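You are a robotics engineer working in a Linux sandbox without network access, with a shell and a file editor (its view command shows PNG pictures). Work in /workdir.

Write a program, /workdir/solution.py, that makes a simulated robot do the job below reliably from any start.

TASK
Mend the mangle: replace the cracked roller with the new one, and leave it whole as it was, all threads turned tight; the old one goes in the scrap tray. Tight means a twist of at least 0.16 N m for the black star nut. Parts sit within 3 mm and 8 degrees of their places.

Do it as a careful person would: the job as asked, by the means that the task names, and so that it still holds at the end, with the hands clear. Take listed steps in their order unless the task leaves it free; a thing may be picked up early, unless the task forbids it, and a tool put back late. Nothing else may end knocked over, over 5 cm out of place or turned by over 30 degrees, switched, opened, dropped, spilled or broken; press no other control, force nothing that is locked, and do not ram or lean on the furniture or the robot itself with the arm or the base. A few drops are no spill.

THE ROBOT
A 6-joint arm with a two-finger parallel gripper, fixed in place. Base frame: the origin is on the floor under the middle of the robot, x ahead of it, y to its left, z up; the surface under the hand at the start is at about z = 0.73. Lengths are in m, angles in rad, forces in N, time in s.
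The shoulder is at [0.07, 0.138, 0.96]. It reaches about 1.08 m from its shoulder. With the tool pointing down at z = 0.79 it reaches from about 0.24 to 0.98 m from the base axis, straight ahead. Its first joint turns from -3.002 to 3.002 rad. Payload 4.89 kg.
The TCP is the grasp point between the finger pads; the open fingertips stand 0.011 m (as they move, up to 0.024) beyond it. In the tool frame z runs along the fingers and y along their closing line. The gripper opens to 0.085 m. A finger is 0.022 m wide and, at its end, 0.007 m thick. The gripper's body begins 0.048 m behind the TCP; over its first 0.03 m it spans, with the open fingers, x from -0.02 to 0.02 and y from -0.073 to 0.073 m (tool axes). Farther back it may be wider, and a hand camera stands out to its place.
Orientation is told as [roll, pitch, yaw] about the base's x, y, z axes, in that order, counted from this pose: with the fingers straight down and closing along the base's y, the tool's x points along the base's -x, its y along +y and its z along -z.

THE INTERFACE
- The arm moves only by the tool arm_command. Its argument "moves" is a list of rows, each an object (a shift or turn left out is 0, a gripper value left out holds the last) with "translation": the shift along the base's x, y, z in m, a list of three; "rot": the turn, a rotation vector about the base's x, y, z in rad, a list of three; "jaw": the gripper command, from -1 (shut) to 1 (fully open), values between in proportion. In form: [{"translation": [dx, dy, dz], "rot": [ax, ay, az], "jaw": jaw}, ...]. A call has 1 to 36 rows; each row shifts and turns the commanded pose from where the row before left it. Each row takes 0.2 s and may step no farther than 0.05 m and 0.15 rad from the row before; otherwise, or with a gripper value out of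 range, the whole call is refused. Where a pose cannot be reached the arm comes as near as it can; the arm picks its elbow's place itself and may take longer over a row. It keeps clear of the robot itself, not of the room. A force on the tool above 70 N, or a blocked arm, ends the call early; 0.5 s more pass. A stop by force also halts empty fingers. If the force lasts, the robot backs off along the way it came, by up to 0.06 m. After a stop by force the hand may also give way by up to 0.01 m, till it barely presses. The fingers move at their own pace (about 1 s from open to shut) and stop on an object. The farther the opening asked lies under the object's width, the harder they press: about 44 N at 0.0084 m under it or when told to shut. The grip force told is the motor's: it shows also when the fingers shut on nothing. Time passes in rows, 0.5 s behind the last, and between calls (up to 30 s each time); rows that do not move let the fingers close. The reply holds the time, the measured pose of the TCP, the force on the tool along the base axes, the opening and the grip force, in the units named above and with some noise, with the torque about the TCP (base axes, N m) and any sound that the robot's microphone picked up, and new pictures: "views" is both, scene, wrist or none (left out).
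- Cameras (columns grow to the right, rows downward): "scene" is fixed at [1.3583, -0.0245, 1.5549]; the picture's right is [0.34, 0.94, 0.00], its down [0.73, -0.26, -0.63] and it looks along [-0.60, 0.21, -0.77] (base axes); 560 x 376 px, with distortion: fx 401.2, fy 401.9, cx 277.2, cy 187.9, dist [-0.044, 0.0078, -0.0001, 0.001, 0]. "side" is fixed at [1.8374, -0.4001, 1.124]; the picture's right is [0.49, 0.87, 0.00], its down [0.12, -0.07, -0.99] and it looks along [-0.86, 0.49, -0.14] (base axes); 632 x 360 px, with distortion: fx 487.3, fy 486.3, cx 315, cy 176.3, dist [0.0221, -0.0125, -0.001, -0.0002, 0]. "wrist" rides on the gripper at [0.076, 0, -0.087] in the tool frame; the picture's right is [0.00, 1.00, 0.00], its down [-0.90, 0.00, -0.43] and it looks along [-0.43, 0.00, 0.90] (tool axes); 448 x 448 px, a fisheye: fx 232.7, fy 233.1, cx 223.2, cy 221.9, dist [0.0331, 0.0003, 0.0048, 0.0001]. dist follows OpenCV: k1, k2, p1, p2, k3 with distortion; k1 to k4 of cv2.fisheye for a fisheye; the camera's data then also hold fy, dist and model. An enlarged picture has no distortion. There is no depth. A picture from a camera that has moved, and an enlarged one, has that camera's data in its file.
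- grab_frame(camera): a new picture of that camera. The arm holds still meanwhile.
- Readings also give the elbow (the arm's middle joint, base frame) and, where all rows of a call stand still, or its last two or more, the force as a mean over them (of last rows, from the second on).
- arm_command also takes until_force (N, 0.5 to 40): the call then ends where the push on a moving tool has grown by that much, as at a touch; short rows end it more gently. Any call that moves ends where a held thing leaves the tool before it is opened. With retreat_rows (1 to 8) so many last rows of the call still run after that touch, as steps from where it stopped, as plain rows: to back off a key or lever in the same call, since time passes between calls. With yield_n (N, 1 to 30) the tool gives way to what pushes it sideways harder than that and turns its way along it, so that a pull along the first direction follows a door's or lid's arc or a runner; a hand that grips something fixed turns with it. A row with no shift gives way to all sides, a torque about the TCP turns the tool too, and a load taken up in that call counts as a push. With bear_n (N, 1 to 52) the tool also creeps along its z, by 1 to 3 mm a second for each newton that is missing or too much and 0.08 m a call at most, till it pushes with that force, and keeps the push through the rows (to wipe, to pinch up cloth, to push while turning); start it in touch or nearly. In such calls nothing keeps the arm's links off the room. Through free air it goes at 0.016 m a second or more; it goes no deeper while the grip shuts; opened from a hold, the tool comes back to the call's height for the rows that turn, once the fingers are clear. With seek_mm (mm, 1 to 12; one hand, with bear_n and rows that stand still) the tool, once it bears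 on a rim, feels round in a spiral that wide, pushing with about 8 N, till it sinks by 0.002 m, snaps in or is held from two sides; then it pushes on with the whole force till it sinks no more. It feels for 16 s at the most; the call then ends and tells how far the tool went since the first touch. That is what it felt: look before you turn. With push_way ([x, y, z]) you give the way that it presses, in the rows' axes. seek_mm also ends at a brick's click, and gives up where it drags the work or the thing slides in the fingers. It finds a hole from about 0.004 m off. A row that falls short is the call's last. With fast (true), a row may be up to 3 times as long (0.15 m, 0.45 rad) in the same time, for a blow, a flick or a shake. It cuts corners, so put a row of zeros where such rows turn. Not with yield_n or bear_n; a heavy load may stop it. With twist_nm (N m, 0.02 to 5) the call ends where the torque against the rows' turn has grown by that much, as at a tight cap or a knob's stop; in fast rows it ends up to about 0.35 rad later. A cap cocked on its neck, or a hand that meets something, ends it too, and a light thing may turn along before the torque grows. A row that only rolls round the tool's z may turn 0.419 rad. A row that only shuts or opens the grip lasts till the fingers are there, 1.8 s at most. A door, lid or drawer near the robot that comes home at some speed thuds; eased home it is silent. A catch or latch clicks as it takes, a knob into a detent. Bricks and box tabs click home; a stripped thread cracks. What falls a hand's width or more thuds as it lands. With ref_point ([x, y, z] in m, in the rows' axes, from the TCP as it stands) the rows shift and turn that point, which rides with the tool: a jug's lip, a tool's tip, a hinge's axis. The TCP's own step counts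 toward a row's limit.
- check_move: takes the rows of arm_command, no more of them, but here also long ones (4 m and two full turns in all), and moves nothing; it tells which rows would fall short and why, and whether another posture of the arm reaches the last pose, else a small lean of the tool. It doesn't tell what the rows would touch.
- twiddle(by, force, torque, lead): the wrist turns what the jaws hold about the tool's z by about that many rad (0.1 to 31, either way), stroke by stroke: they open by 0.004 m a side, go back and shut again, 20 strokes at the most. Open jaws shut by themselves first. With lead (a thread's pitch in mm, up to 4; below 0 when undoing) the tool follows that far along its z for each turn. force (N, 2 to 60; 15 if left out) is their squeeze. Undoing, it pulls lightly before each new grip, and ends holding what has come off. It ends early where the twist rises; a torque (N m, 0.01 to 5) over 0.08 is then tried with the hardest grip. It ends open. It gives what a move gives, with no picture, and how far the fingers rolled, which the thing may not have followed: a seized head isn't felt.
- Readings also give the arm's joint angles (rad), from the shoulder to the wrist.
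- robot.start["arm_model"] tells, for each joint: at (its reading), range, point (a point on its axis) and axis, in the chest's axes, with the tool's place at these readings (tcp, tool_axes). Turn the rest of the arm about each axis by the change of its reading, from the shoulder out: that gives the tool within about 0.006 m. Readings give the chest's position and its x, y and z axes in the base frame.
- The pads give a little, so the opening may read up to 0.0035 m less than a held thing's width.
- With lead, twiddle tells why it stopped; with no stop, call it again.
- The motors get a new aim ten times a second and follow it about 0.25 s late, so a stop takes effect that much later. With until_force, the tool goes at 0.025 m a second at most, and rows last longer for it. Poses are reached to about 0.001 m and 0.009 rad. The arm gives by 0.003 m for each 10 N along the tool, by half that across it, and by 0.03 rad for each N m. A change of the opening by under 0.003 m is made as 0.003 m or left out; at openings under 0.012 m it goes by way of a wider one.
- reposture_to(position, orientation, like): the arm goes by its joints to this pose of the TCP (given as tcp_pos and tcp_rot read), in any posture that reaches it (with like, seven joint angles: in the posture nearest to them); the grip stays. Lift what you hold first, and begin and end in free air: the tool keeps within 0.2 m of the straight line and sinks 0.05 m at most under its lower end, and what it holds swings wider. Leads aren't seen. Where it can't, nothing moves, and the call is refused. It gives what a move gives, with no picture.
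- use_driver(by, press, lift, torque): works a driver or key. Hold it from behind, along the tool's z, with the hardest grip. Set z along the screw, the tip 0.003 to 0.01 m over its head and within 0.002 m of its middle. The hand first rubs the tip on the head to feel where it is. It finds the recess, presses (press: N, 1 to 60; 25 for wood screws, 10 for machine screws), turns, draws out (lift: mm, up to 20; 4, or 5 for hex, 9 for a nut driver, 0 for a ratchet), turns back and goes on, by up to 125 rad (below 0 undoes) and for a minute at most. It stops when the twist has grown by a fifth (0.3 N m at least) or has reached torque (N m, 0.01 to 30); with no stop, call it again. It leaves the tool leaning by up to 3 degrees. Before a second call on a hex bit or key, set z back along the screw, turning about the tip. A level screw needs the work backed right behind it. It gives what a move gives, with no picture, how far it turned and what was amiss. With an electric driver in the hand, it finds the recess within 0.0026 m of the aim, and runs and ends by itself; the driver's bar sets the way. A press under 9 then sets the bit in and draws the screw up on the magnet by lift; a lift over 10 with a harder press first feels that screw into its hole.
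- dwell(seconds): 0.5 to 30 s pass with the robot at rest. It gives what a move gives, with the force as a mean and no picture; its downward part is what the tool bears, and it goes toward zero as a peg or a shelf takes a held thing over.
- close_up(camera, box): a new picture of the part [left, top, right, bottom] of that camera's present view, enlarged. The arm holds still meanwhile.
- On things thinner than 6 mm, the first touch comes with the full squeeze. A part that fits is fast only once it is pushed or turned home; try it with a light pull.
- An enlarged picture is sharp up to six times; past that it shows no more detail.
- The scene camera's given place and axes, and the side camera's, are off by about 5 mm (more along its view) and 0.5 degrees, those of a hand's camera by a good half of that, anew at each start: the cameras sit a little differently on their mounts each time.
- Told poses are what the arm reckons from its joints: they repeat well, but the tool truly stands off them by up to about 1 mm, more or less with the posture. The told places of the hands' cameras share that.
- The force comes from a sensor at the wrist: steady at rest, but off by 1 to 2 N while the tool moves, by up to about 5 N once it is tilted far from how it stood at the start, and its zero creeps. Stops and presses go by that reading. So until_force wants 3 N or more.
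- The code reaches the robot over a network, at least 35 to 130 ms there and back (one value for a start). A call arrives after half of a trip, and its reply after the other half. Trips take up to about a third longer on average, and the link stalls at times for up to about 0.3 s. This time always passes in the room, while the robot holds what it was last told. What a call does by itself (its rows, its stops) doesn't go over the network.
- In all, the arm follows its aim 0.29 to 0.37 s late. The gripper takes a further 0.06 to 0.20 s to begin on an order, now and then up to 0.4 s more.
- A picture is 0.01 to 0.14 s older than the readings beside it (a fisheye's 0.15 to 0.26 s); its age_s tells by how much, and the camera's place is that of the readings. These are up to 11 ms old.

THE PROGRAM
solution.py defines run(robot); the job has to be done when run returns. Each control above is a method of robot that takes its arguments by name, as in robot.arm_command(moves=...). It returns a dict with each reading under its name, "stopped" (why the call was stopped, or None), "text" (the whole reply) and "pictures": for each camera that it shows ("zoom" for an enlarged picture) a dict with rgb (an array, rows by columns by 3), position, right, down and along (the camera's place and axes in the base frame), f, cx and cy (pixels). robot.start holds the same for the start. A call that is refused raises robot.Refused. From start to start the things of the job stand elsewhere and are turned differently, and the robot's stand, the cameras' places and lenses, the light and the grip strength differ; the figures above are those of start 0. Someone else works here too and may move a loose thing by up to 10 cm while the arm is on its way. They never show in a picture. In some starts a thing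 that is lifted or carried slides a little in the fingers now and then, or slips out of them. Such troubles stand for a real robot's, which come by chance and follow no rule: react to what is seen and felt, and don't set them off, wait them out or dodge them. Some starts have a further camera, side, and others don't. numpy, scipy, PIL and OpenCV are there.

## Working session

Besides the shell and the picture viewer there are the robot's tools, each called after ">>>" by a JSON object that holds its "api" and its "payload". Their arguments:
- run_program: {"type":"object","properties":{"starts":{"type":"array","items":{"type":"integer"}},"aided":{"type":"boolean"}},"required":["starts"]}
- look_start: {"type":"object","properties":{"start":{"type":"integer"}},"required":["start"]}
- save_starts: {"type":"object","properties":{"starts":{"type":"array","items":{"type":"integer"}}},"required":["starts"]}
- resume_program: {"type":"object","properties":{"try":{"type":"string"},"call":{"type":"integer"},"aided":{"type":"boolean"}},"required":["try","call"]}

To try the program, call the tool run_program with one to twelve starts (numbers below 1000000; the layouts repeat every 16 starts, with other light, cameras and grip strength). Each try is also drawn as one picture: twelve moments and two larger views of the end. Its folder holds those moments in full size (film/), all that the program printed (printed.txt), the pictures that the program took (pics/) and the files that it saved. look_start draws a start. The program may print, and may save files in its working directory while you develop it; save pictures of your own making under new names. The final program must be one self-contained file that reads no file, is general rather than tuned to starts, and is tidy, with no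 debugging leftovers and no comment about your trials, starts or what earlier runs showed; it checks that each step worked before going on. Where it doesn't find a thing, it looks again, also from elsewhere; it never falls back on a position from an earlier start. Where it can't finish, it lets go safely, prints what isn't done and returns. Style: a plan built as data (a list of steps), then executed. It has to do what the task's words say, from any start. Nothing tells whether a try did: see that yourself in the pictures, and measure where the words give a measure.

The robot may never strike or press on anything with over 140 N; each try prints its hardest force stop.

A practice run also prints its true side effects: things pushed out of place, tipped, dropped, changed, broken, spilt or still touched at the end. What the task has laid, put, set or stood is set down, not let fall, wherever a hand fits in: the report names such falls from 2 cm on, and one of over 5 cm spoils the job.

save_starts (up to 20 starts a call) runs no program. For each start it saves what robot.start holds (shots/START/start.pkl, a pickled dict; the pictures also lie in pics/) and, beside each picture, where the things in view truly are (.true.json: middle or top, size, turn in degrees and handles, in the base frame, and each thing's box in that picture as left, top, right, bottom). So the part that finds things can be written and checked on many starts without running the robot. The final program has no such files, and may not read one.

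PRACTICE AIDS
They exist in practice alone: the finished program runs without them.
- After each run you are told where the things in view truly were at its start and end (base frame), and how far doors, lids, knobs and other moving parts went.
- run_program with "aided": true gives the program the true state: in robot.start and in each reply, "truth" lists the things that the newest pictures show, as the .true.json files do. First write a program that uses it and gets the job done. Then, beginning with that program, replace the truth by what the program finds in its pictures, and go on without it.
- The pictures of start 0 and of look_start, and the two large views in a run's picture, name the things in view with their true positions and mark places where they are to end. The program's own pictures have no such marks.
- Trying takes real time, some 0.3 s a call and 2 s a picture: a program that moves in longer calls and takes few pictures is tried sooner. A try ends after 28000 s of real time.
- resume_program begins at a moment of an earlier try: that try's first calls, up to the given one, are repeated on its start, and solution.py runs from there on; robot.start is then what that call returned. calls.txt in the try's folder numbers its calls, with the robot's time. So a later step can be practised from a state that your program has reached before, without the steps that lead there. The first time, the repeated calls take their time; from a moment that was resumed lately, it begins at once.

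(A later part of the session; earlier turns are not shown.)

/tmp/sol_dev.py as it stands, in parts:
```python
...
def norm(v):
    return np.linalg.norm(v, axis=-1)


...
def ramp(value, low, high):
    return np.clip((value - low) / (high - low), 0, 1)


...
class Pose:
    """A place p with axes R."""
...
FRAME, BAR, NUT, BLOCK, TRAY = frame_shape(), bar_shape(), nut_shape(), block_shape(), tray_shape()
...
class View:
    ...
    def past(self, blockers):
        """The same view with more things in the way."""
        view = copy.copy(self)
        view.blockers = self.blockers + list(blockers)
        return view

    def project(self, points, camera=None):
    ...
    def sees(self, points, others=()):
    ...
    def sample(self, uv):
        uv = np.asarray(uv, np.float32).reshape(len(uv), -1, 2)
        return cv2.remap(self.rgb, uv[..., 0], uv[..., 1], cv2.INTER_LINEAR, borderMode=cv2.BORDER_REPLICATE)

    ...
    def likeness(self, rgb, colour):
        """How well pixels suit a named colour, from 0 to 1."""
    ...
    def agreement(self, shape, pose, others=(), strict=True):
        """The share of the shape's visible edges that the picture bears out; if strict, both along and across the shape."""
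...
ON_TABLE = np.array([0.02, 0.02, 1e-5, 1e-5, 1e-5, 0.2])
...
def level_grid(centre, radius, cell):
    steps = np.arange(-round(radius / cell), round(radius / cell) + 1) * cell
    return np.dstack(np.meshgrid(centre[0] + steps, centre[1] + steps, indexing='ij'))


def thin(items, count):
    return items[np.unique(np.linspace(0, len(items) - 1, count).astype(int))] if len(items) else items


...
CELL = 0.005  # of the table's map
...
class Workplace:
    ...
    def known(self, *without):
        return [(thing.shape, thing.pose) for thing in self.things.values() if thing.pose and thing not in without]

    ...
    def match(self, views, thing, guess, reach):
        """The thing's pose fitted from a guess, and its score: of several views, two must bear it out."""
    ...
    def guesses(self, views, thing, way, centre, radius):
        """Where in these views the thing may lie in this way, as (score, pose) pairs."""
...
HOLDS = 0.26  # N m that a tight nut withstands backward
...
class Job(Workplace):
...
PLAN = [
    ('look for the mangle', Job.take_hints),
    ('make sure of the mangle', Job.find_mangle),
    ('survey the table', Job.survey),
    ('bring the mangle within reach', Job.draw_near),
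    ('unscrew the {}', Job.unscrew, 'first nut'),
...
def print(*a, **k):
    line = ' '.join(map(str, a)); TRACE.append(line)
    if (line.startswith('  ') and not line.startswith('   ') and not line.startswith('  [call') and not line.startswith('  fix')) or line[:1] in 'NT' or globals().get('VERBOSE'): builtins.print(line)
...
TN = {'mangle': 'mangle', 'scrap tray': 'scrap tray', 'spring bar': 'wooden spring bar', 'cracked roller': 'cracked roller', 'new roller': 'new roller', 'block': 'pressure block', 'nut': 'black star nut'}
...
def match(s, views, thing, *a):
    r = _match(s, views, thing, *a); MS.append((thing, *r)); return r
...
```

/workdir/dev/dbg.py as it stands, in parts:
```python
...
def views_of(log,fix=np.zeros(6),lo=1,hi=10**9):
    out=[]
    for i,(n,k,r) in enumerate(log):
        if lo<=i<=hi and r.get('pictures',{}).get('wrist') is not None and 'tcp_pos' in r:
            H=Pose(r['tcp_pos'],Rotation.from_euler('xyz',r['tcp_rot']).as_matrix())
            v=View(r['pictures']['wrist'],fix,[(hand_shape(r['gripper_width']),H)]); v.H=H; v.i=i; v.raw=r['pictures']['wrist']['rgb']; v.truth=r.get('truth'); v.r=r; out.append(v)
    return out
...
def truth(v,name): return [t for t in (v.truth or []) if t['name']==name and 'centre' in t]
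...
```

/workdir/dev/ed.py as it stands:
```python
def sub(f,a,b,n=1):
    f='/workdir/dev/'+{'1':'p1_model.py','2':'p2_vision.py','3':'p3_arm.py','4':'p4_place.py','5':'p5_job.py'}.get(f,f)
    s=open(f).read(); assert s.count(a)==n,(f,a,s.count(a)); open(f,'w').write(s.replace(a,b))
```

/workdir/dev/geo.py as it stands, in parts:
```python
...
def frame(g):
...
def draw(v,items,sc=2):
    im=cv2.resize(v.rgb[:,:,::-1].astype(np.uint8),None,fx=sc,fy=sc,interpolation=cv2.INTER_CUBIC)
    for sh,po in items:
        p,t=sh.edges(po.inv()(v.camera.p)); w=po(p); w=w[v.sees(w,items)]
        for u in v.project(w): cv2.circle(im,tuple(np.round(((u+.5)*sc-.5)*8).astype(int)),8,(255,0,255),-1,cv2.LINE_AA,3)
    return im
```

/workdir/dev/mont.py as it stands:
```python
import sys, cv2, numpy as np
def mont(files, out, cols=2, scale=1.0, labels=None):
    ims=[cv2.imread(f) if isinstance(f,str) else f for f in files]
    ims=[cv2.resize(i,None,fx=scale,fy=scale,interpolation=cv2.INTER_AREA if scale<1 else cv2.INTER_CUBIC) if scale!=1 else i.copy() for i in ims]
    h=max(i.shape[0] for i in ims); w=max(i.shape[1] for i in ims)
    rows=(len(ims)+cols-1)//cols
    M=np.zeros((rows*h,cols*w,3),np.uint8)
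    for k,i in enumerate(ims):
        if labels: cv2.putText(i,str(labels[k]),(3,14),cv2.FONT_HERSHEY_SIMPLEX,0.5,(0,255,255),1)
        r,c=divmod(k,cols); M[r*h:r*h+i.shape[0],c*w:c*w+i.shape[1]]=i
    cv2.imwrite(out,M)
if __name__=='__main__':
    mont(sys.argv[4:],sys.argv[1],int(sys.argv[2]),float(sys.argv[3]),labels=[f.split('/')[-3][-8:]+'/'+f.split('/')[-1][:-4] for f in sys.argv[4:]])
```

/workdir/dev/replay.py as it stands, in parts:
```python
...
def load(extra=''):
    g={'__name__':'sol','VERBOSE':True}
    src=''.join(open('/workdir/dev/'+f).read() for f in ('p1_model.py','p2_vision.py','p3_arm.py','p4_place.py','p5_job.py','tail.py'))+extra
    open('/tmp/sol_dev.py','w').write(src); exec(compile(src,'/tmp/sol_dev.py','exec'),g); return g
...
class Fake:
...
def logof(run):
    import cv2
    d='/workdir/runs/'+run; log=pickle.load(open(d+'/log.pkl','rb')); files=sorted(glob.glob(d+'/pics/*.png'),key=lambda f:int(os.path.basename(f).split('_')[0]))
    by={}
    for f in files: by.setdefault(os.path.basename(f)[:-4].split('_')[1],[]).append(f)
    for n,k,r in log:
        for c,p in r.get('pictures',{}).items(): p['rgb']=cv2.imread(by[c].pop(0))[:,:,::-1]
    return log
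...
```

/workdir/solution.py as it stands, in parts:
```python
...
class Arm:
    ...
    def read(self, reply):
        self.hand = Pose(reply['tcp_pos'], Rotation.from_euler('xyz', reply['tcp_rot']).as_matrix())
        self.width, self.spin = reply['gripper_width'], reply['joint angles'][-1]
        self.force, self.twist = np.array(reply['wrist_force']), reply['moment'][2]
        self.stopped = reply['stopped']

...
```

View /workdir/runs/020_start62/film.png

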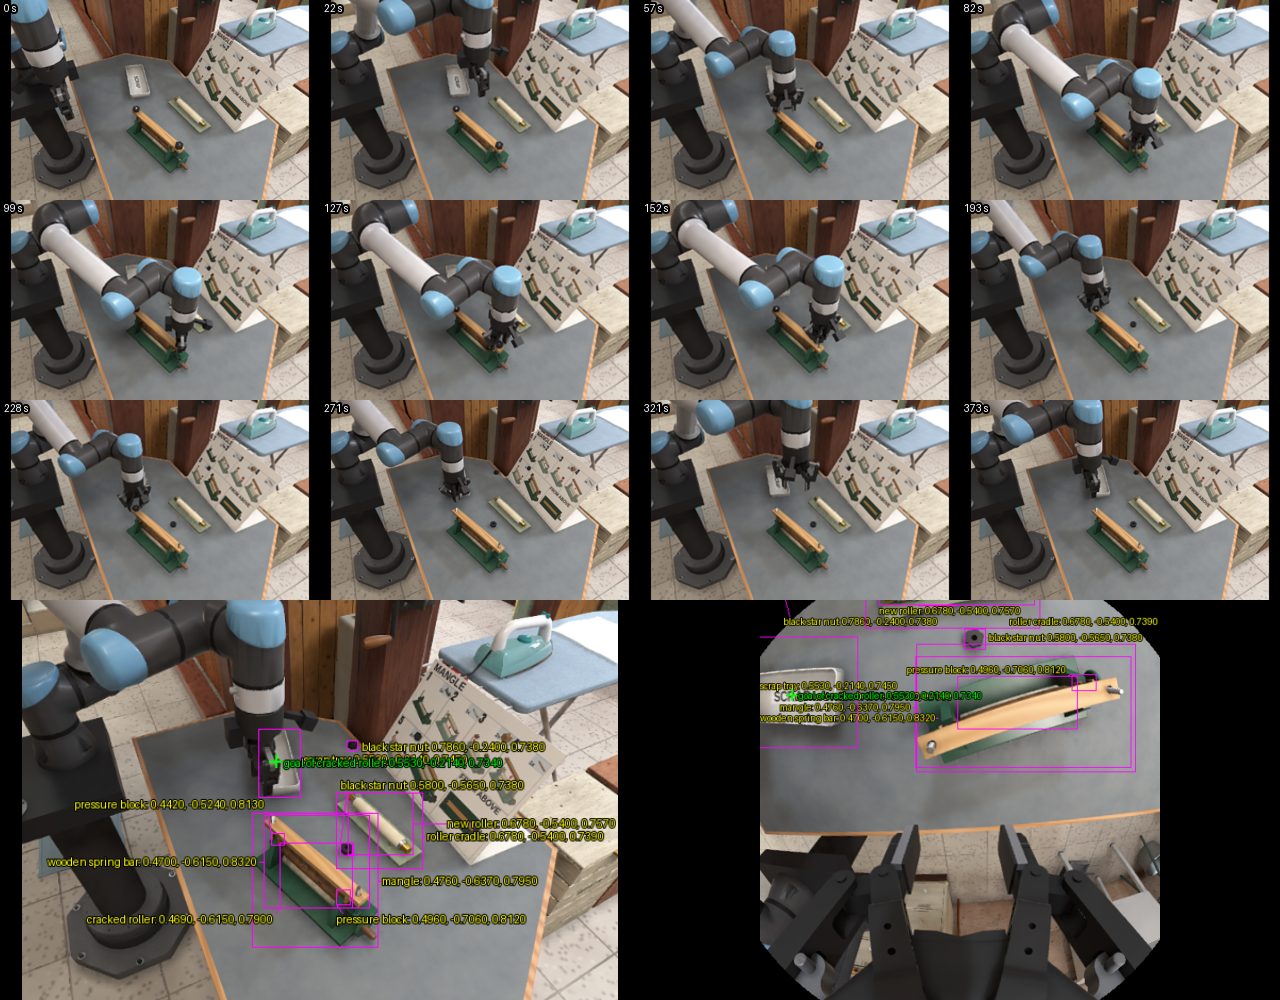

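```bash
cd /workdir && sed -n '/screw the first nut down/,$p' runs/020_start54/trace.txt | grep -E "draw_up|holds|^[a-z]|roll q6" | grep -v "roll q6 2.[78]\|w 3[0-9]\." | cut -c1-210 | head -70
```

```text
screw the first nut down
    #435 draw_up first nut -> 0.39149999999999996 roll 0.38: 47 46 41 35 34 30 27 42 56
    #455 holds first nut -> False roll -0.22: 32 -9 -25 -21 -24 -24 -24 -24 -23 -25 -25 -24 -23 -25 -23 -26 -26 -25 -25 -20
      #456 roll q6 -0.805 p [377.8 562.1 863.3] F [-0.3  0.3  0.3] Mz -0.25 w 28.7
    #457 draw_up first nut -> 0.06 roll 0.04: 61
set the second nut on its stud
screw the second nut down
      #529 roll q6 -0.867 p [581.1 689.2 864.2] F [0.3 0.  0.6] Mz -0.03 w 29.9
    #565 draw_up second nut -> 1.8495000000000004 roll 1.83: 16 17 20 20 19 20 22 24 23 25 24 26 23 30 26 26 28 28 27 18 25 31 33 34 35 41 37 45 38 40 40 41 39 46 42 50
    #585 holds second nut -> False roll -0.22: 10 3 -4 -14 -15 -13 -11 -12 -14 -15 -10 -14 -11 -8 -11 -13 -9 -11 -8 -9
      #586 roll q6 0.141 p [581. 689. 864.] F [0.2 0.5 0.6] Mz -0.07 w 28.7
    #614 draw_up second nut -> 0.5655 roll 1.26: 11 15 17 24 26 26 29 34 33 40 36 40 36 34 40 39 38 43 41 41 43 41 42 37 35 39 32 32
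make sure that both nuts are tight
    #623 draw_up first nut -> 0.06 roll 0.04: 67
    #630 holds first nut -> True roll -0.05: 35 -8 -8 -19 -20 -25 -30
    #631 draw_up first nut -> 0.06 roll 0.03: 64
    #644 draw_up second nut -> 0.27299999999999996 roll 0.25: 28 29 30 31 64
    #664 holds second nut -> False roll -0.22: 38 9 -5 -6 -4 -5 -3 0 -2 -2 0 -1 0 0 0 -1 -1 -1 -1 -2
      #665 roll q6 -0.218 p [581.5 689.4 864.7] F [-0.2  0.6  0.4] Mz 0.01 w 29.3
    #679 draw_up second nut -> 0.8400000000000003 roll 0.82: 7 8 9 9 9 9 9 9 9 9 9 8 10 65
    #688 draw_up first nut -> 0.06 roll 0.04: 66
    #708 holds first nut -> False roll -0.22: 35 7 -13 -12 -18 -22 -24 3 0 1 1 0 2 1 3 2 1 0 1 1
      #709 roll q6 -0.482 p [377.9 562.1 865.3] F [0.1 0.3 0.2] Mz 0.02 w 29.3
    #806 draw_up first nut -> 5.347499999999998 roll 1.14: 8 7 7 7 6 7 6 6 6 8 7 7 8 7 6 7 7 7 8 7 7 8 7 7 8 9 8 8 8 8 8 8 9 10 7 9 9 9 9 9 9 8 9 10 10 10 9 11 10 10 12 12 11 11 3 11 13 11 14 14 14 15 13 13 14 
    #815 draw_up second nut -> 0.06 roll 0.05: 61
    #835 holds second nut -> False roll -0.22: 13 -8 -5 -14 -16 -9 -11 -13 -12 -13 -9 -11 -15 -14 -8 -12 -14 -15 -9 -10
      #836 roll q6 -1.223 p [581.2 689.  864.8] F [0.6 0.4 0.7] Mz -0.06 w 29.3
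    #850 draw_up second nut -> 0.8115 roll 0.79: 18 16 16 21 19 21 21 20 25 27 27 29 36 66
    #860 draw_up first nut -> 0.09 roll 0.07: 47 53
    #867 holds first nut -> True roll -0.05: 17 -15 -21 -21 -23 -23 -33
    #868 draw_up first nut -> 0.06 roll 0.03: 56
      #877 roll q6 -1.494 p [581.4 689.3 865.4] F [-2.6  1.7  0.2] Mz -0.01 w 29.3
      #886 roll q6 -1.506 p [377.6 562.2 865.7] F [ 0.   4.9 -0.2] Mz 0.02 w 29.3
    #947 draw_up second nut -> 3.150000000000002 roll 3.13: 7 7 7 8 6 7 8 6 7 7 7 7 7 7 7 8 7 7 7 7 7 6 7 6 7 7 8 7 6 7 7 8 7 8 7 9 8 8 8 8 7 7 8 8 8 8 8 8 8 8 7 45 59
    #967 holds second nut -> False roll -0.22: 32 8 2 3 2 2 1 2 2 6 1 1 2 3 2 1 2 2 1 1
      #968 roll q6 1.876 p [581.5 688.6 865.6] F [-2.8  3.2  1.3] Mz 0.00 w 29.3
    #982 draw_up second nut -> 0.8400000000000003 roll 0.82: 7 8 8 8 8 3 9 9 8 9 8 7 9 62
    #1053 draw_up first nut -> 3.1965000000000012 roll -0.95: 10 11 10 12 11 10 10 11 11 12 11 10 12 14 13 14 13 13 14 14 12 13 14 16 16 17 18 17 18 15 18 20 21 19 22 21 24 20 21 22 22 22 31 29 30 33 37 34 37 3
    #1061 holds first nut -> True roll -0.07: -3 -17 -21 -22 -21 -23 -25 -30
    #1063 draw_up first nut -> 0.09 roll 0.06: 48 52
    #1072 draw_up second nut -> 0.06 roll 0.04: 58
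    #1092 holds second nut -> False roll -0.21: 29 3 -11 -5 -8 -8 -16 -10 -16 -17 -18 -16 -17 -14 -10 -15 -15 -15 -15 -16
      #1093 roll q6 -1.215 p [581.6 688.3 864.8] F [-2.1  3.  -0.3] Mz -0.04 w 28.7
    #1106 draw_up second nut -> 0.7650000000000001 roll 0.75: 21 20 20 21 22 24 22 21 25 28 30 27 52
    #1115 draw_up first nut -> 0.06 roll 0.05: 53
    #1120 holds first nut -> True roll -0.03: 3 -14 -15 -26 -28
    #1121 draw_up first nut -> 0.06 roll 0.03: 56
    #1130 draw_up second nut -> 0.06 roll 0.04: 66
    #1150 holds second nut -> False roll -0.22: 39 -7 -9 -13 -8 -15 -9 -4 -12 -9 -7 -12 -14 -7 -10 -10 -10 -10 -13 -11
      #1151 roll q6 -1.258 p [581.2 689.2 865.3] F [-0.9  0.2  0.5] Mz -0.03 w 29.3
    #1165 draw_up second nut -> 0.8205000000000001 roll 0.80: 17 19 16 23 25 26 26 25 25 25 29 24 32 60
      #1174 roll q6 -1.499 p [377.1 562.5 865.4] F [-3.   4.7  0.6] Mz 0.02 w 29.3
      #1183 roll q6 -1.508 p [580.9 689.6 865.6] F [-2.   5.9  0. ] Mz 0.03 w 29.6
    #1267 draw_up first nut -> 4.033500000000003 roll -0.17: 10 11 10 10 9 11 11 10 11 12 10 10 10 10 10 11 11 12 11 11 11 10 11 13 13 12 12 12 12 12 12 14 12 14 13 13 13 13 14 14 16 15 16 16 16 17 18 20 19 19 
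    #1287 holds first nut -> False roll -0.21: 1 1 -9 -4 -12 -12 -9 -17 -10 -16 -13 -11 -12 -15 -14 -13 -15 -17 -14 -6
      #1288 roll q6 -1.436 p [377.7 561.8 865.3] F [-1.   0.9 -0.1] Mz -0.07 w 28.7
    #1304 draw_up first nut -> 0.7275 roll 0.70: 18 17 23 29 30 35 34 34 39 40 40 41 43 46 49 50
    #1373 draw_up second nut -> 3.237000000000002 roll -0.98: 18 18 18 19 17 20 18 18 16 15 15 19 18 20 19 18 21 23 20 22 21 23 25 25 24 22 24 25 23 22 24 22 23 27 24 26 25 29 25 28 26 25 26 27 30 33 30 34 35 3
    #1393 holds second nut -> False roll -0.21: 5 -9 -16 -5 -9 4 -11 -20 -13 -17 -17 -22 -14 -9 -16 -17 -16 -14 -17 -13
      #1394 roll q6 -2.260 p [581.4 688.9 864.6] F [-0.5  0.1  0.7] Mz -0.11 w 28.7
    #1409 draw_up second nut -> 0.768 roll 0.75: 26 26 29 31 28 30 33 36 31 33 35 24 38 37 56
    #1418 draw_up first nut -> 0.06 roll 0.04: 69
    #1428 holds first nut -> True roll -0.09: 29 -4 -5 -12 -12 -17 -19 -21 -25 -30
    #1429 draw_up first nut -> 0.06 roll 0.03: 54
    #1438 draw_up second nut -> 0.06 roll 0.04: 69
    #1458 holds second nut -> False roll -0.21: 38 13 -12 -12 -11 -15 -17 -16 -23 -16 -20 -17 -17 -15 -20 -10 -21 -19 -15 -14
      #1459 roll q6 -1.248 p [581.4 689.3 864.9] F [-1.1  2.1  0.5] Mz -0.10 w 28.7
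    #1477 draw_up second nut -> 0.8085 roll 0.79: 29 32 30 26 32 28 36 35 39 39 39 41 39 42 40 42 37 62
    #1486 draw_up first nut -> 0.06 roll 0.04: 67
    #1495 holds first nut -> True roll -0.07: 32 11 -6 -9 -9 -18 -11 -20 -28
```

```bash
cd /workdir && for s in 49 55 58 61 63; do echo == $s; sed -n '/screw the first nut down/,$p' runs/020_start$s/trace.txt | grep -E "draw_up|holds" | cut -c5-150; done; python3 - <<'E'
import pickle, numpy as np, glob
for d in sorted(glob.glob('/workdir/runs/020_*'))[:7]:
    L=pickle.load(open(d+'/log.pkl','rb')); out=[]
    for i,(n,k,r) in enumerate(L):
        mv=k.get('moves',[])
        if len(mv)>8 and r.get('gripper_width',1)<.032 and abs(np.sum([m.get('rot',[0,0,0]) for m in mv],0)[2])>3 and r['tcp_pos'][2]<.88: out.append(np.hypot(*r['wrist_force'][:2]))
    print(d[-7:],np.round(out).astype(int)[:36])
E
```

```text
== 49
#445 draw_up first nut -> 0.06 roll 0.02: 55
#449 holds first nut -> True roll -0.01: 24 8 -22 -27
#450 draw_up first nut -> 0.06 roll 0.03: 60
#521 draw_up second nut -> 0.11099999999999999 roll 0.08: 31 50
#524 holds second nut -> True roll -0.01: 30 -18 -29
#525 draw_up second nut -> 0.06 roll 0.03: 59
#534 draw_up first nut -> 0.06 roll 0.04: 60
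#543 holds first nut -> True roll -0.08: 30 4 -19 -10 -13 -16 -20 -23 -27
#544 draw_up first nut -> 0.06 roll 0.03: 62
== 55
#445 draw_up first nut -> 0.06 roll 0.03: 60
#448 holds first nut -> True roll -0.01: 26 -16 -30
#449 draw_up first nut -> 0.06 roll 0.04: 64
#561 draw_up second nut -> 1.9770000000000008 roll 1.95: 20 13 11 21 15 14 13 20 22 27 33 30 31 30 33 32 35 30 36 38 42 36 42 41 33 45 47 43 35 44
#564 holds second nut -> True roll -0.01: 6 -14 -33
#565 draw_up second nut -> 0.06 roll 0.03: 52
#600 draw_up first nut -> 1.0725 roll 1.09: 28 21 25 33 33 34 34 35 32 33 42 38 43 40 39 41 42 43 40 45 48 46 46 48 46 49 50
#611 holds first nut -> True roll -0.11: 7 -12 -11 -11 -8 -17 -18 -20 -25 -25 -28
#612 draw_up first nut -> 0.06 roll 0.03: 51
#621 draw_up second nut -> 0.06 roll 0.05: 58
#629 holds second nut -> True roll -0.06: 12 -14 -18 -19 -17 -23 -25 -34
#631 draw_up second nut -> 0.09 roll 0.05: 47 57
== 58
#446 draw_up first nut -> 0.213 roll 0.18: 21 19 43 53
#449 holds first nut -> True roll -0.01: 27 -17 -28
#450 draw_up first nut -> 0.06 roll 0.04: 63
#541 draw_up second nut -> 1.1265 roll 1.10: 7 10 9 15 20 19 15 13 16 30 30 34 33 35 34 37 44 39 40 46 28 55
#546 holds second nut -> True roll -0.03: 28 -18 -22 -24 -30
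#547 draw_up second nut -> 0.06 roll 0.03: 55
#556 draw_up first nut -> 0.06 roll 0.04: 61
#565 holds first nut -> True roll -0.08: 24 -17 -13 -9 -11 -13 -16 -21 -27
#566 draw_up first nut -> 0.06 roll 0.03: 61
== 61
#422 draw_up first nut -> 0.06 roll 0.03: 69
#432 holds first nut -> True roll -0.09: 35 3 -16 -9 -12 -15 -19 -22 -25 -29
#433 draw_up first nut -> 0.06 roll 0.03: 59
#510 draw_up second nut -> 0.381 roll 0.35: 45 41 35 28 22 17 42 56
#513 holds second nut -> True roll -0.01: 31 -18 -29
#514 draw_up second nut -> 0.06 roll 0.03: 63
#523 draw_up first nut -> 0.06 roll 0.04: 67
#530 holds first nut -> True roll -0.05: 33 7 -9 -17 -22 -25 -30
#531 draw_up first nut -> 0.06 roll 0.03: 60
== 63
#542 draw_up first nut -> 0.17099999999999999 roll 0.15: 14 31 52
#562 holds first nut -> False roll -0.22: 35 -15 -2 -2 -3 -3 -3 -2 -1 -2 -5 -4 -3 -3 -3 -3 -3 -2 -3 -3
#584 draw_up first nut -> 1.2555000000000005 roll 1.24: 3 3 4 4 4 5 4 3 4 4 4 5 5 3 5 5 5 4 6 28 67
#695 draw_up second nut -> 2.0085000000000006 roll 1.99: 11 12 15 9 19 20 18 23 17 25 20 20 24 28 28 30 28 33 34 26 36 38 37 30 35 40 35 37 36 40 
#704 holds second nut -> True roll -0.08: 3 -10 -18 -18 -23 -26 -25 -26 -29
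#712 draw_up second nut -> 0.27 roll 0.24: 46 45 48 47 45 49 47 50
#721 draw_up first nut -> 0.06 roll 0.04: 66
#731 holds first nut -> True roll -0.09: 36 16 -20 -11 -15 -17 -17 -18 -26 -35
#732 draw_up first nut -> 0.06 roll 0.03: 64
start49 [3 3 2 0 1 1 4 1 4 4 1 0 1 1 0 0 3 4 1 1 0 1 0 0 1 0 0 3 1 1 1 0 1 1]
start50 [5 0 3 1 0 0 0 1]
start52 [3 1 3 3 1 1 2 1 4 0 4 3 1 1 1 0]
start53 [1 1 0 0 1 0 1 0 5 0 0 0 0 0 2 2 1 0 0 2 0 1 1 0 0]
start54 [0 0 1 1 0 0 0 0 4 1 0 1 3 1 1 0 0 1 0 1 1 0 0 0 1 1 0 0 0 0 1 0 0 5 6]
start55 [4 3 0 0 0 0 0 1 0 0 1 3 0 4 3 0 2 3 1 2 1 3 1 1 1 4 4 0 0 0 1 1 0 2]
start57 [3 0 1 0 1 0 2 1]
```

```bash
cd /workdir
python3 - <<'E'
import sys; sys.path.insert(0,'/workdir/dev')
from dbg import *
ims=[]
for run,idx in (('020_start64',(196,198,200)),('020_start57',(92,94,96))):
    L=logof(run)
    for v in views_of(L,lo=idx[0],hi=idx[-1]): ims.append(np.ascontiguousarray(v.raw[:,:,::-1]))
cv2.imwrite('dev/m.png',np.vstack([np.hstack(ims[:3]),np.hstack(ims[3:6])]))
print(len(ims))
E
```

```text
6
```

View /workdir/dev/m.png

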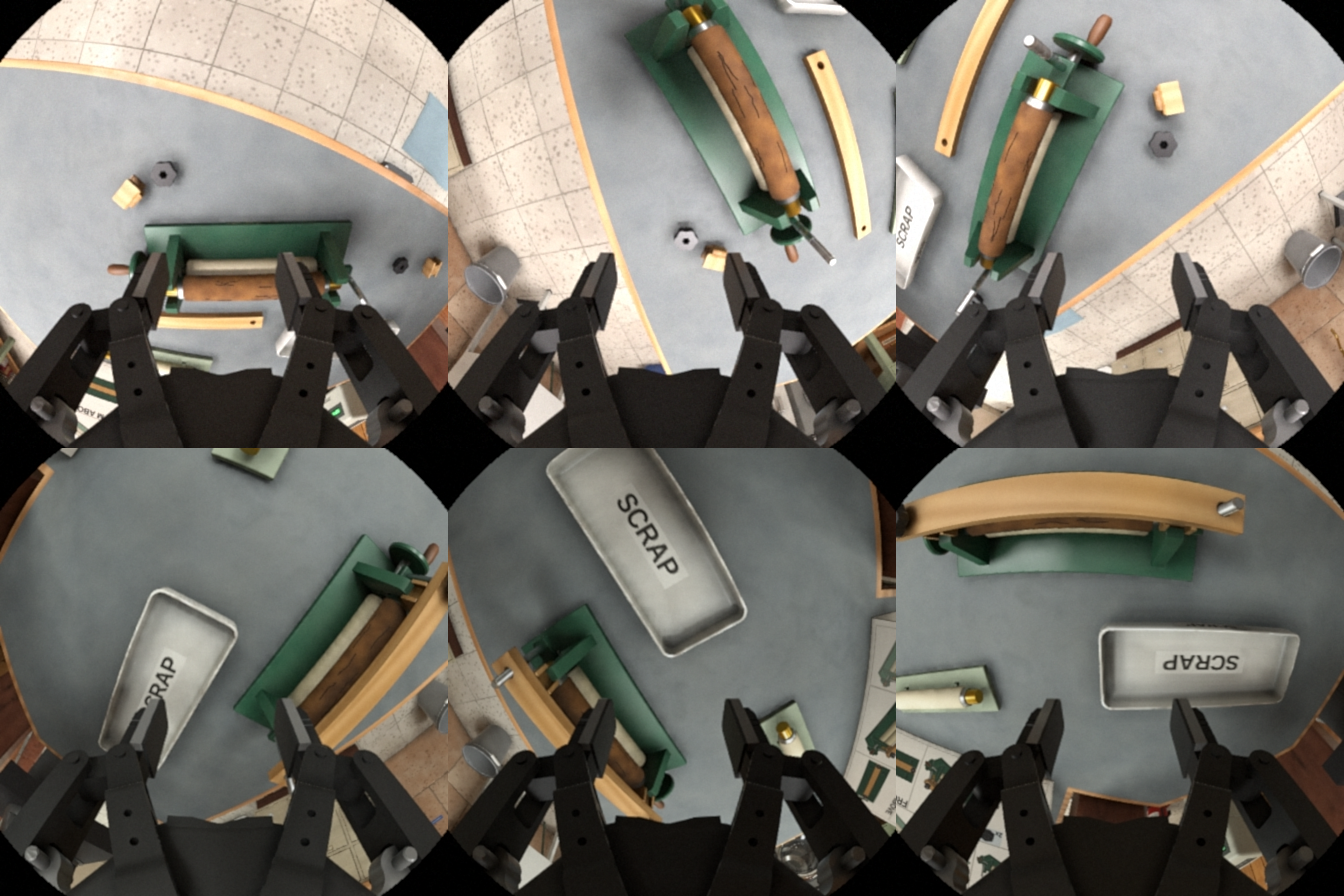

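```bash
cd /workdir && cat > dev/cap.py <<'E'
"""cap.py RUN... : replays runs with the code they ran with, and stores every spot() of an astray part (job state + views + truth)"""
import sys,pickle,copy,os; sys.path.insert(0,'/workdir/dev')
from replay import *
import numpy as np
def capture(run):
    g={'__name__':'sol','VERBOSE':True}; src=open(f'/workdir/runs/{run}/solution.py').read(); exec(compile(src,'sol','exec'),g)
    import builtins; out=[]; g['builtins']=type('B',(),{'print':staticmethod(lambda *a,**k:None)})
    W=g['Workplace']; _s=W.spot; _look=W.look
    def look(s,*a,**k):
        v=_look(s,*a,**k); v.i=len(g['LOG'])-1; return v
    W.look=look
    def spot(s,views,thing,*a):
        if thing.astray and len(views)>1:
            P=lambda p:None if p is None else (p.p,p.R)
            out.append(dict(run=run,i=len(g['LOG'])-1,name=thing.name,args=a,views=[(v.i,v.grey) for v in views],fix=s.fix,table=s.table,grid0=s.grid[len(s.grid)//2,len(s.grid)//2],back=s.back,
                things={n:(P(t.pose),t.seated,t.astray) for n,t in s.things.items()},truth=s.robot.truth))
        return _s(s,views,thing,*a)
    W.spot=spot
    try: g['run'](Fake(logof(run)))
    except End: pass
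    pickle.dump(out,open(f'/tmp/cap_{run}.pkl','wb')); return run,len(out),len(g['LOG'])
if __name__=='__main__':
    from multiprocessing import Pool
    with Pool(min(len(sys.argv)-1,os.cpu_count())) as p:
        for r in p.imap_unordered(capture,sys.argv[1:]): print(r,flush=True)
E
nproc; free -g | head -2; time OMP_NUM_THREADS=1 OPENBLAS_NUM_THREADS=1 timeout 570 python3 dev/cap.py $(cd runs; ls -d 020_*)
```

```text
2
               total        used        free      shared  buff/cache   available
Mem:               3           0           3           0           0           3
('020_start50', 7, 187)
('020_start49', 5, 394)
('020_start53', 10, 533)
('020_start52', 13, 524)
('020_start54', 3, 479)
('020_start55', 5, 642)
real	9m30.011s
user	0m0.065s
sys	0m0.021s
```

```bash
cd /workdir && pkill -f cap.py; (OMP_NUM_THREADS=1 OPENBLAS_NUM_THREADS=1 nohup python3 dev/cap.py 020_start64 020_start62 020_start58 020_start61 020_start63 020_start57 > /tmp/cap.log 2>&1 &) ; for s in 50 53 52; do echo == $s; sed -n '/forced drop.*\(nut\|bar., 1\)/,$p' runs/020_start$s/trace.txt | grep -v "arm was stopped" | cut -c1-165 | head -22; done
```

```text
== 50
  forced drop #70 ('first nut', 0, 0.3, 0) [([119.0, 1.0, 116.0], 0), ([-125.0, -36.0, 20.0], 0)]
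  the first nut has slipped out
    #77 spot first nut ok 0.73/0.33 n62 [848.1  29.6 749. ] y2.6 l[0.9 0.5] ERR [ 0.1  0.6 -1. ] yaw -1.4 tilt 0 10.3s
    #80 spot first nut ok 0.68/0.00 n4 [847.5  28.8 749. ] y3.4 l[0.8 0.8] ERR [-0.5 -0.2 -1. ] yaw -0.6 tilt 0 0.1s
    #82 spot first nut ok 0.63/0.00 n4 [846.9  28.7 749. ] y4.3 l[0.4 0.7] ERR [-1.1 -0.3 -1. ] yaw 0.3 tilt 0 0.1s
      #84 t193 STOP stopped in row 5: the force on the tool changed by as much as was asked; the commanded pos  F[1.9, 0.5, 0.9] z0.7834
  the fingers met something on their way to the first nut
    #93 spot first nut ok 0.76/0.42 n62 [848.2  29.4 749. ] y1.7 l[0.8 0.4] ERR [ 0.2  0.4 -1. ] yaw -2.3 tilt 0 10.7s
    #96 spot first nut ok 0.75/0.00 n4 [848.4  29.1 749. ] y-1.6 l[0.8 0.4] ERR [ 0.4  0.1 -1. ] yaw -5.6 tilt 0 0.1s
    #98 spot first nut ok 0.75/0.00 n4 [847.9  29.3 749. ] y2.8 l[0.7 0.7] ERR [-0.1  0.3 -1. ] yaw -1.2 tilt 0 0.1s
      #100 t234 STOP stopped in row 6: the force on the tool changed by as much as was asked; the commanded pos  F[3.1, 1.4, 1.2] z0.7804
  the fingers met something on their way to the first nut
    #109 spot first nut ok 0.75/0.33 n62 [848.2  29.5 749.1] y3.0 l[1.2 1.1] ERR [ 0.2  0.5 -0.9] yaw -1.0 tilt 0 11.1s
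    #112 spot first nut ok 0.70/0.00 n4 [847.9  29.2 749.1] y3.3 l[1.2 1.3] ERR [-0.1  0.2 -0.9] yaw -0.7 tilt 0 0.1s
    #114 spot first nut ok 0.66/0.00 n4 [847.6  29.4 749.1] y4.7 l[0.7 1.4] ERR [-0.4  0.4 -0.9] yaw 0.7 tilt 0 0.1s
      #116 t274 STOP stopped in row 3: the force on the tool changed by as much as was asked; the commanded pos  F[0.0, 0.1, -0.4] z0.7951
  the fingers met something on their way to the first nut
    #125 spot first nut ok 0.76/0.40 n62 [848.   29.5 749.4] y1.7 l[1.2 1.2] ERR [-0.   0.5 -0.6] yaw -2.3 tilt 0 11.1s
    #128 spot first nut ok 0.73/0.00 n4 [848.1  28.8 749.4] y-3.3 l[0.8 1.3] ERR [ 0.1 -0.2 -0.6] yaw -7.3 tilt 0 0.1s
    #130 spot first nut ok 0.73/0.00 n4 [847.7  29.4 749.4] y7.2 l[1.2 1.1] ERR [-0.3  0.4 -0.6] yaw 3.2 tilt 0 0.1s
      #133 t318 STOP stopped in row 4: the force on the tool changed by as much as was asked; the commanded pos  F[0.7, -0.1, 0.1] z0.7864
  the fingers met something on their way to the first nut
== 53
  forced drop #420 ('second nut', 1, 0.8, 0) [([-120.0, -0.0, 115.0], 0), ([120.0, -32.0, 20.0], 0)]
  the second nut has slipped out
    #427 spot second nut ok 0.70/0.38 n62 [882.6 117.1 750.6] y-114.7 l[-0.3  0.8] ERR [-0.4 -0.9  0.6] yaw 0.3 tilt 0 12.3s
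    #430 spot second nut ok 0.60/0.00 n4 [882.5 117.1 750.6] y-116.7 l[-0.3  0.8] ERR [-0.5 -0.9  0.6] yaw -1.7 tilt 0 0.1s
    #432 spot second nut ok 0.73/0.00 n4 [882.7 117.3 750.6] y-116.3 l[-0.3  0.9] ERR [-0.3 -0.7  0.6] yaw -1.3 tilt 0 0.1s
      #434 t879 STOP stopped in row 4: the force on the tool changed by as much as was asked; the commanded pos  F[-0.2, 0.1, 1.5] z0.7906
  the fingers met something on their way to the second nut
    #443 spot second nut ok 0.68/0.39 n62 [882.8 116.9 750.7] y-116.1 l[-0.9  0. ] ERR [-0.2 -1.1  0.7] yaw -1.1 tilt 0 12.5s
    #446 spot second nut ok 0.60/0.00 n4 [883.1 117.3 750.7] y-122.3 l[-0.8 -0.2] ERR [ 0.1 -0.7  0.7] yaw -7.3 tilt 0 0.1s
    #448 spot second nut ok 0.46/0.13 n8 [884.1 115.5 750.7] y-120.5 l[-0.8 -0.3] ERR [ 1.1 -2.5  0.7] yaw -5.5 tilt 0 0.3s
      #450 t922 STOP stopped in row 5: the force on the tool changed by as much as was asked; the commanded pos  F[0.3, -1.4, 1.0] z0.7875
  the fingers met something on their way to the second nut
    #459 spot second nut ok 0.66/0.45 n62 [882.7 117.  750.9] y-113.8 l[-1.   0.1] ERR [-0.3 -1.   0.9] yaw 1.2 tilt 0 12.3s
    #462 spot second nut ok 0.60/0.00 n4 [882.2 117.2 750.9] y-116.6 l[-1.1  0.2] ERR [-0.8 -0.8  0.9] yaw -1.6 tilt 0 0.1s
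    #464 spot second nut ok 0.71/0.00 n4 [882.6 117.5 750.9] y-116.2 l[-1.3  0.2] ERR [-0.4 -0.5  0.9] yaw -1.2 tilt 0 0.1s
      #466 t962 STOP stopped in row 5: the force on the tool changed by as much as was asked; the commanded pos  F[3.1, -0.9, -1.6] z0.7866
  the fingers met something on their way to the second nut
    #475 spot second nut ok 0.69/0.36 n62 [882.8 116.9 751.3] y-115.7 l[-1.3  0.2] ERR [-0.2 -1.1  1.3] yaw -0.7 tilt 0 12.2s
    #478 spot second nut ok 0.65/0.00 n4 [882.7 117.  751.3] y-120.2 l[-1.3 -0. ] ERR [-0.3 -1.   1.3] yaw -5.2 tilt 0 0.1s
    #480 spot second nut ok 0.54/0.00 n4 [883.2 115.9 751.3] y-117.5 l[-1.3 -0.1] ERR [ 0.2 -2.1  1.3] yaw -2.5 tilt 0 0.1s
      #482 t1002 STOP stopped in row 4: the force on the tool changed by as much as was asked; the commanded pos  F[-0.1, -1.1, -1.0] z0.7939
  the fingers met something on their way to the second nut
== 52
  forced drop #407 ('spring bar', 1, 0.5, 0) [([7.0, 71.0, 6.0], 0)]
  the spring bar has slipped out
    #415 spot spring bar ok 0.81/0.31 n61 [631.  157.5 735. ] y117.0 l[ 0.8 -1.1] ERR [ 0.  -0.5 -1. ] yaw -0.0 tilt 0 13.4s
    #418 spot spring bar ok 0.93/0.00 n1 [631. 158. 735.] y117.0 l[ 0.7 -1.1] ERR [-0.  0. -1.] yaw 0.0 tilt 0 0.0s
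    #420 spot spring bar ok 0.93/0.00 n1 [631.4 157.8 735. ] y117.1 l[ 1.  -0.7] ERR [ 0.4 -0.2 -1. ] yaw 0.1 tilt 0 0.0s
      #422 t905 STOP stopped in row 6: the force on the tool changed by as much as was asked; the commanded pos  F[-1.8, -0.6, 2.0] z0.7639
  the fingers met something on their way to the spring bar
    #431 spot spring bar ok 0.81/0.33 n61 [630.8 157.3 735. ] y117.0 l[ 0.3 -0.1] ERR [-0.2 -0.7 -1. ] yaw 0.0 tilt 0 11.6s
    #434 spot spring bar ok 0.91/0.00 n1 [630.4 157.2 735. ] y117.0 l[ 0.2 -0. ] ERR [-0.6 -0.8 -1. ] yaw 0.0 tilt 0 0.0s
    #436 spot spring bar ok 0.92/0.00 n1 [630.2 157.5 735. ] y117.0 l[-0.3 -0.2] ERR [-0.8 -0.5 -1. ] yaw 0.0 tilt 0 0.0s
      #438 t941 STOP stopped in row 7: the force on the tool changed by as much as was asked; the commanded pos  F[0.0, 0.0, 2.6] z0.7636
  the fingers met something on their way to the spring bar
    #447 spot spring bar ok 0.90/0.32 n61 [630.2 157.3 735. ] y117.0 l[-2.5  5.1] ERR [-0.8 -0.7 -1. ] yaw 0.0 tilt 0 11.4s
    #450 spot spring bar ok 0.88/0.00 n1 [630.6 157.7 735. ] y117.0 l[-1.9  4.1] ERR [-0.4 -0.3 -1. ] yaw -0.0 tilt 0 0.1s
    #452 spot spring bar ok 0.84/0.00 n1 [630.9 157.2 735. ] y117.1 l[-1.5  5.2] ERR [-0.1 -0.8 -1. ] yaw 0.1 tilt 0 0.1s
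      #454 t978 STOP stopped in row 7: the force on the tool changed by as much as was asked; the commanded pos  F[-1.5, -1.0, 2.9] z0.7636
  the fingers met something on their way to the spring bar
    #463 spot spring bar ok 0.88/0.31 n61 [630.2 157.2 735. ] y117.0 l[-2.6  5.2] ERR [-0.8 -0.8 -1. ] yaw 0.0 tilt 0 11.8s
    #466 spot spring bar ok 0.92/0.00 n1 [630.  157.1 735. ] y117.0 l[-2.3  4.5] ERR [-1.  -0.9 -1. ] yaw 0.0 tilt 0 0.1s
    #468 spot spring bar ok 0.89/0.00 n1 [629.7 157.5 735. ] y117.1 l[-3.6  5.1] ERR [-1.3 -0.5 -1. ] yaw 0.1 tilt 0 0.1s
      #470 t1014 STOP stopped in row 7: the force on the tool changed by as much as was asked; the commanded pos  F[-0.9, -0.8, 2.7] z0.7633
  the fingers met something on their way to the spring bar
```

```bash
cd /workdir
sleep 420; cat /tmp/cap.log; ls -la /tmp/cap_*
```

```text
('020_start62', 3, 166)
('020_start64', 3, 229)
('020_start58', 5, 358)
('020_start61', 3, 542)
('020_start63', 12, 743)
('020_start57', 38, 404)
-rw-r--r-- 1 agent agent  93554 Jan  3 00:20 /tmp/cap_020_start49.pkl
-rw-r--r-- 1 agent agent  95372 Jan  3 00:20 /tmp/cap_020_start50.pkl
-rw-r--r-- 1 agent agent 107481 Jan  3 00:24 /tmp/cap_020_start52.pkl
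-rw-r--r-- 1 agent agent 102667 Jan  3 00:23 /tmp/cap_020_start53.pkl
-rw-r--r-- 1 agent agent  88392 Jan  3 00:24 /tmp/cap_020_start54.pkl
-rw-r--r-- 1 agent agent  93027 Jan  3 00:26 /tmp/cap_020_start55.pkl
-rw-r--r-- 1 agent agent 160662 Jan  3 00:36 /tmp/cap_020_start57.pkl
-rw-r--r-- 1 agent agent  93755 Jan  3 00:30 /tmp/cap_020_start58.pkl
-rw-r--r-- 1 agent agent  88763 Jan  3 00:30 /tmp/cap_020_start61.pkl
-rw-r--r-- 1 agent agent  87015 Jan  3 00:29 /tmp/cap_020_start62.pkl
-rw-r--r-- 1 agent agent 108708 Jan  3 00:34 /tmp/cap_020_start63.pkl
-rw-r--r-- 1 agent agent  87719 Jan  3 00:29 /tmp/cap_020_start64.pkl
```

```bash
cd /workdir && mkdir -p dev/cap && cp /tmp/cap_*.pkl dev/cap/ && cat > dev/capl.py <<'E'
"""loads captured searches into a Workplace of the present code"""
from dbg import *
_logs={}
def cases(run):
    return pickle.load(open(f'/workdir/dev/cap/cap_{run}.pkl','rb'))
def build(c):
    run=c['run']
    if run not in _logs: _logs.clear(); _logs[run]=logof(run)
    L=_logs[run]; j=Job(Fake(L)); j.robot.truth=c['truth']; j.fix=c['fix']; j.table=c['table']; j.grid=level_grid(c['grid0'],.7,CELL); j.back=c['back']; j.frame.slack=ON_TABLE
    for n,(p,seated,astray) in c['things'].items(): t=j.things[n]; t.pose=p and Pose(*p); t.seated=seated; t.astray=astray
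    views=[]
    for i,grey in c['views']:
        v=views_of(L,c['fix'],i,i)[0]; v.grey=grey; views.append(v)
    th=j.things[c['name']]; n=[v for k,v in TN.items() if th.name.endswith(k)][0]
    tr=[t for v in views for t in truth(v,n)]
    tr=[t for t in tr if not any(o is not th and o.shape is th.shape and norm(o.pose.p-t['centre'])<.012 for o in j.parts)]
    return j,views,th,(tr[-1] if tr else None)
E
python3 - <<'E'
import sys; sys.path.insert(0,'/workdir/dev')
from capl import *
c=cases('020_start64')
for k in c: print(k['i'],k['name'],k['args'])
j,views,th,t=build(c[0]); print(t)
vs=[v.past(j.known(th)) for v in views]
for way in th.lies:
    G=j.guesses(vs,th,way,th.pose.p,0.25)
    print('way',way.p[2])
    for s,p in G[::1]:
        if norm(p.p-t['centre'])<.03:
            sc,q=j.match(vs,th,p,.008); print('  %.2f'%s,(p.p-t['centre'])*1000,'-> %.2f'%sc,(q.p-t['centre'])*1000,q.R[:,2].round(2),[round(v.agreement(th.shape,q),2) for v in vs],[round(v.agreement(th.shape,q,strict=False),2) for v in vs])
        else: print('  %.2f far'%s,end='')
    print()
E
```

```text
90 first nut (0.25,)
200 second block (0.25,)
206 second block (0.55,)
{'name': 'black star nut', 'centre': [0.549, -0.01, 0.738], 'size': [0.03, 0.03, 0.016], 'yaw': -161.0, 'tilt': 0, 'foot_top_z': [0.73, 0.746]}
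way 0.008
  1.75 [0.1 1.3 0. ] -> 0.75 [-0.6  0.1 -0.3] [0. 0. 1.] [0.75, 0.7, 0.77] [0.76, 0.72, 0.81]
  1.74 [ 0.1 -1.7  0. ] -> 0.75 [-0.6  0.1 -0.3] [0. 0. 1.] [0.75, 0.7, 0.77] [0.76, 0.72, 0.81]
  1.49 [-1.4 -1.7  0. ] -> 0.75 [-0.6  0.1 -0.3] [0. 0. 1.] [0.75, 0.7, 0.77] [0.76, 0.72, 0.8]
  1.15 far
  1.12 far
  1.11 far

way 0.008
  1.68 [ 0.1 -0.2  0. ] -> 0.56 [-0.4  0.2  3.9] [-0. -0. -1.] [0.56, 0.53, 0.59] [0.59, 0.54, 0.62]
  1.68 [-1.4 -0.2  0. ] -> 0.56 [-0.4  0.2  3.8] [-0. -0. -1.] [0.56, 0.53, 0.59] [0.59, 0.54, 0.62]
  1.46 [-2.9 -0.2  0. ] -> 0.56 [-0.4  0.2  3.9] [-0. -0. -1.] [0.56, 0.53, 0.59] [0.59, 0.54, 0.62]
  1.14 far
  1.11 far
  1.09 far

way 0.0145
  1.51 [ 4.6 -4.7  6.5] -> 0.37 [ 4.5 -5.2  7.8] [-0. -1.  0.] [0.38, 0.37, 0.19] [0.39, 0.41, 0.19]
  1.51 [ 4.6 -4.7  6.5] -> 0.41 [ 1.5 -5.3  6.9] [-0.1  1.  -0.1] [0.45, 0.41, 0.4] [0.45, 0.48, 0.41]
  1.50 far
  1.50 far
  1.50 far
  1.50 far
  1.48 [ 1.6 -6.2  6.5] -> 0.30 [-3.1 -7.3  4.6] [ 0.7 -0.7  0. ] [0.37, 0.3, 0.23] [0.44, 0.36, 0.26]
  1.48 [ 1.6 -6.2  6.5] -> 0.31 [ 1.9 -5.3  5. ] [-0.7  0.7 -0. ] [0.3, 0.31, 0.38] [0.35, 0.34, 0.42]
  1.48 far
  1.48 far
  1.47 [-1.4  5.8  6.5] -> 0.32 [-4.7  6.6  8.3] [0.1 1.  0. ] [0.18, 0.41, 0.32] [0.22, 0.5, 0.33]
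  1.47 [-1.4  5.8  6.5] -> 0.31 [-3.3  6.4  5.4] [-0. -1.  0.] [0.29, 0.39, 0.31] [0.3, 0.48, 0.33]
```

```bash
cd /workdir && python3 - <<'E'
import sys; sys.path.insert(0,'/workdir/dev')
from capl import *
c=cases('020_start64')
j,views,th,t=build(c[1]); print(t)
vs=[v.past(j.known(th)) for v in views]; top=(0,None)
for way in th.lies:
    G=j.guesses(vs,th,way,th.pose.p,0.25)
    print('way',way.p[2])
    for s,p in G[::1]:
        if norm(p.p-t['centre'])<.03:
            sc,q=j.match(vs,th,p,.008); print('  %.2f'%s,(p.p-t['centre'])*1000,(p.R[:,2]*10),'-> %.2f'%sc,(q.p-t['centre'])*1000,q.R[:,2]*10,[round(v.agreement(th.shape,q)*100) for v in vs],[round(v.agreement(th.shape,q,strict=False)*100) for v in vs])
            if sc>top[0]: top=(sc,q)
        else: print('  %.2f far'%s,end='')
    print()
cv2.imwrite('dev/m.png',np.hstack([draw(v,[(BLOCK,top[1])],6,360) for v in views]))
E
```

```text
{'name': 'pressure block', 'centre': [0.964, 0.005, 0.742], 'size': [0.023, 0.032, 0.026], 'yaw': 152.0, 'tilt': 90, 'foot_top_z': [0.73, 0.753]}
way 0.013
  1.05 far
  1.04 far
  1.04 far
  1.02 far
  0.98 far
  0.92 far

way 0.0126
  1.08 far
  1.07 far
  1.06 far
  1.04 far
  0.98 far
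  0.95 far

way 0.0116
  1.11 far
  1.11 far
  1.09 far
  1.09 far
  1.08 far
  1.08 far
  1.07 far
  1.07 far
  1.02 far
  1.02 far
  0.97 far
  0.97 far

way 0.016
  1.06 far
  1.06 far
  1.06 far
  1.06 far
  1.06 far
  1.06 far
  1.05 far
  1.05 far
  0.97 far
  0.97 far
  0.96 [-18.6  -1.1   4. ] [2.3 9.7 0. ] -> 0.23 [-15.1  -0.7   2.2] [ 0.6 10.   0.1] [20, 30, 23] [23, 33, 24]
  0.96 [-18.6  -1.1   4. ] [-2.3 -9.7  0. ] -> 0.30 [-15.8  -1.3   2.1] [ -0.9 -10.   -0.4] [30, 39, 27] [31, 40, 28]

way 0.016
  1.16 far
  1.16 far
  1.08 far
  1.08 far
  0.97 far
  0.97 far
  0.97 far
  0.97 far
  0.96 far
  0.96 far
  0.95 far
  0.95 far
```

View /workdir/dev/m.png

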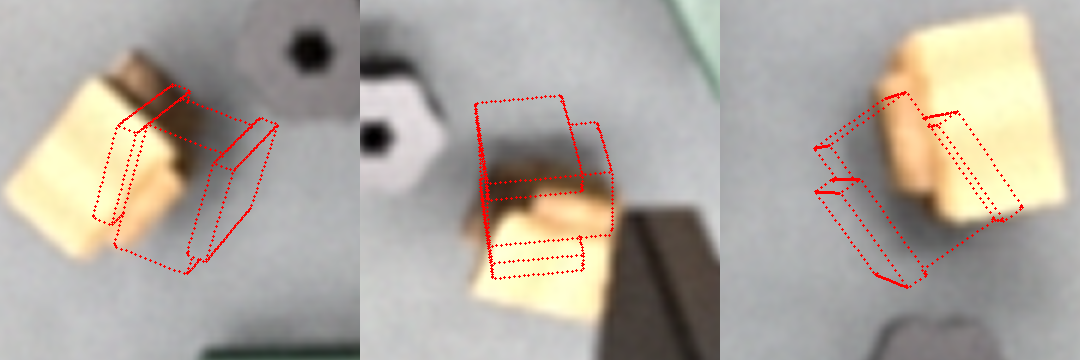

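```bash
cd /workdir/dev && python3 - <<'E'
from ed import sub
sub('2','''            return ramp(warm, 0.35, 0.55) * ramp(green - red, 0.0, -0.1)
''','''            glaring = ramp(rgb[..., 0], 230, 248) * ramp(warm, 0.1, 0.25)
            return np.maximum(ramp(warm, 0.35, 0.55) * ramp(green - red, 0.0, -0.1), glaring).astype(np.float32)
''')
sub('2','''

ON_TABLE = ''','''
    def colouring(self, shape, pose):
        """How well the picture's colours within the shape suit its own."""
        points = pose(0.7 * thin(shape.points, 80))
        points = points[self.sees(points)]
        return float(self.likeness(self.sample(self.project(points)), shape.pieces[0][1]).mean()) if len(points) else 0.0


ON_TABLE = ''')
E
cat > t15.py <<'E'
from capl import *
import sys
g['builtins']=type('B',(),{'print':staticmethod(lambda *a,**k:None)})
def work(run):
    out=[]; C=cases(run); seen={}
    for c in C:
        key=(c['name'],tuple(np.round(c['things'][c['name']][0][0]*50)),c['args'])
        seen[key]=seen.get(key,0)+1
        if seen[key]>1: continue
        j,views,th,t=build(c); MS.clear(); vs=[v.past(j.known(th)) for v in views]; t0=time.time(); ok=j.spot(views,th,*c['args'])
        M=[(s,p.p,p.R,[v.agreement(th.shape,p) for v in vs],[v.colouring(th.shape,p) for v in vs]) for a,s,p in MS if a is th and s>.15]
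        out.append((run,c['i'],c['name'],c['args'],t,M,ok,th.pose.p,th.pose.R,time.time()-t0))
    return out
if __name__=='__main__':
    from multiprocessing import Pool
    runs=sys.argv[1:] or sorted(f[4:-4] for f in os.listdir('/workdir/dev/cap'))
    with Pool(2) as p: R=sum(p.map(work,runs,1),[])
    pickle.dump(R,open('/tmp/t15.pkl','wb')); print(len(R))
E
OMP_NUM_THREADS=1 OPENBLAS_NUM_THREADS=1 python3 t15.py
```

```text
(no output)
```

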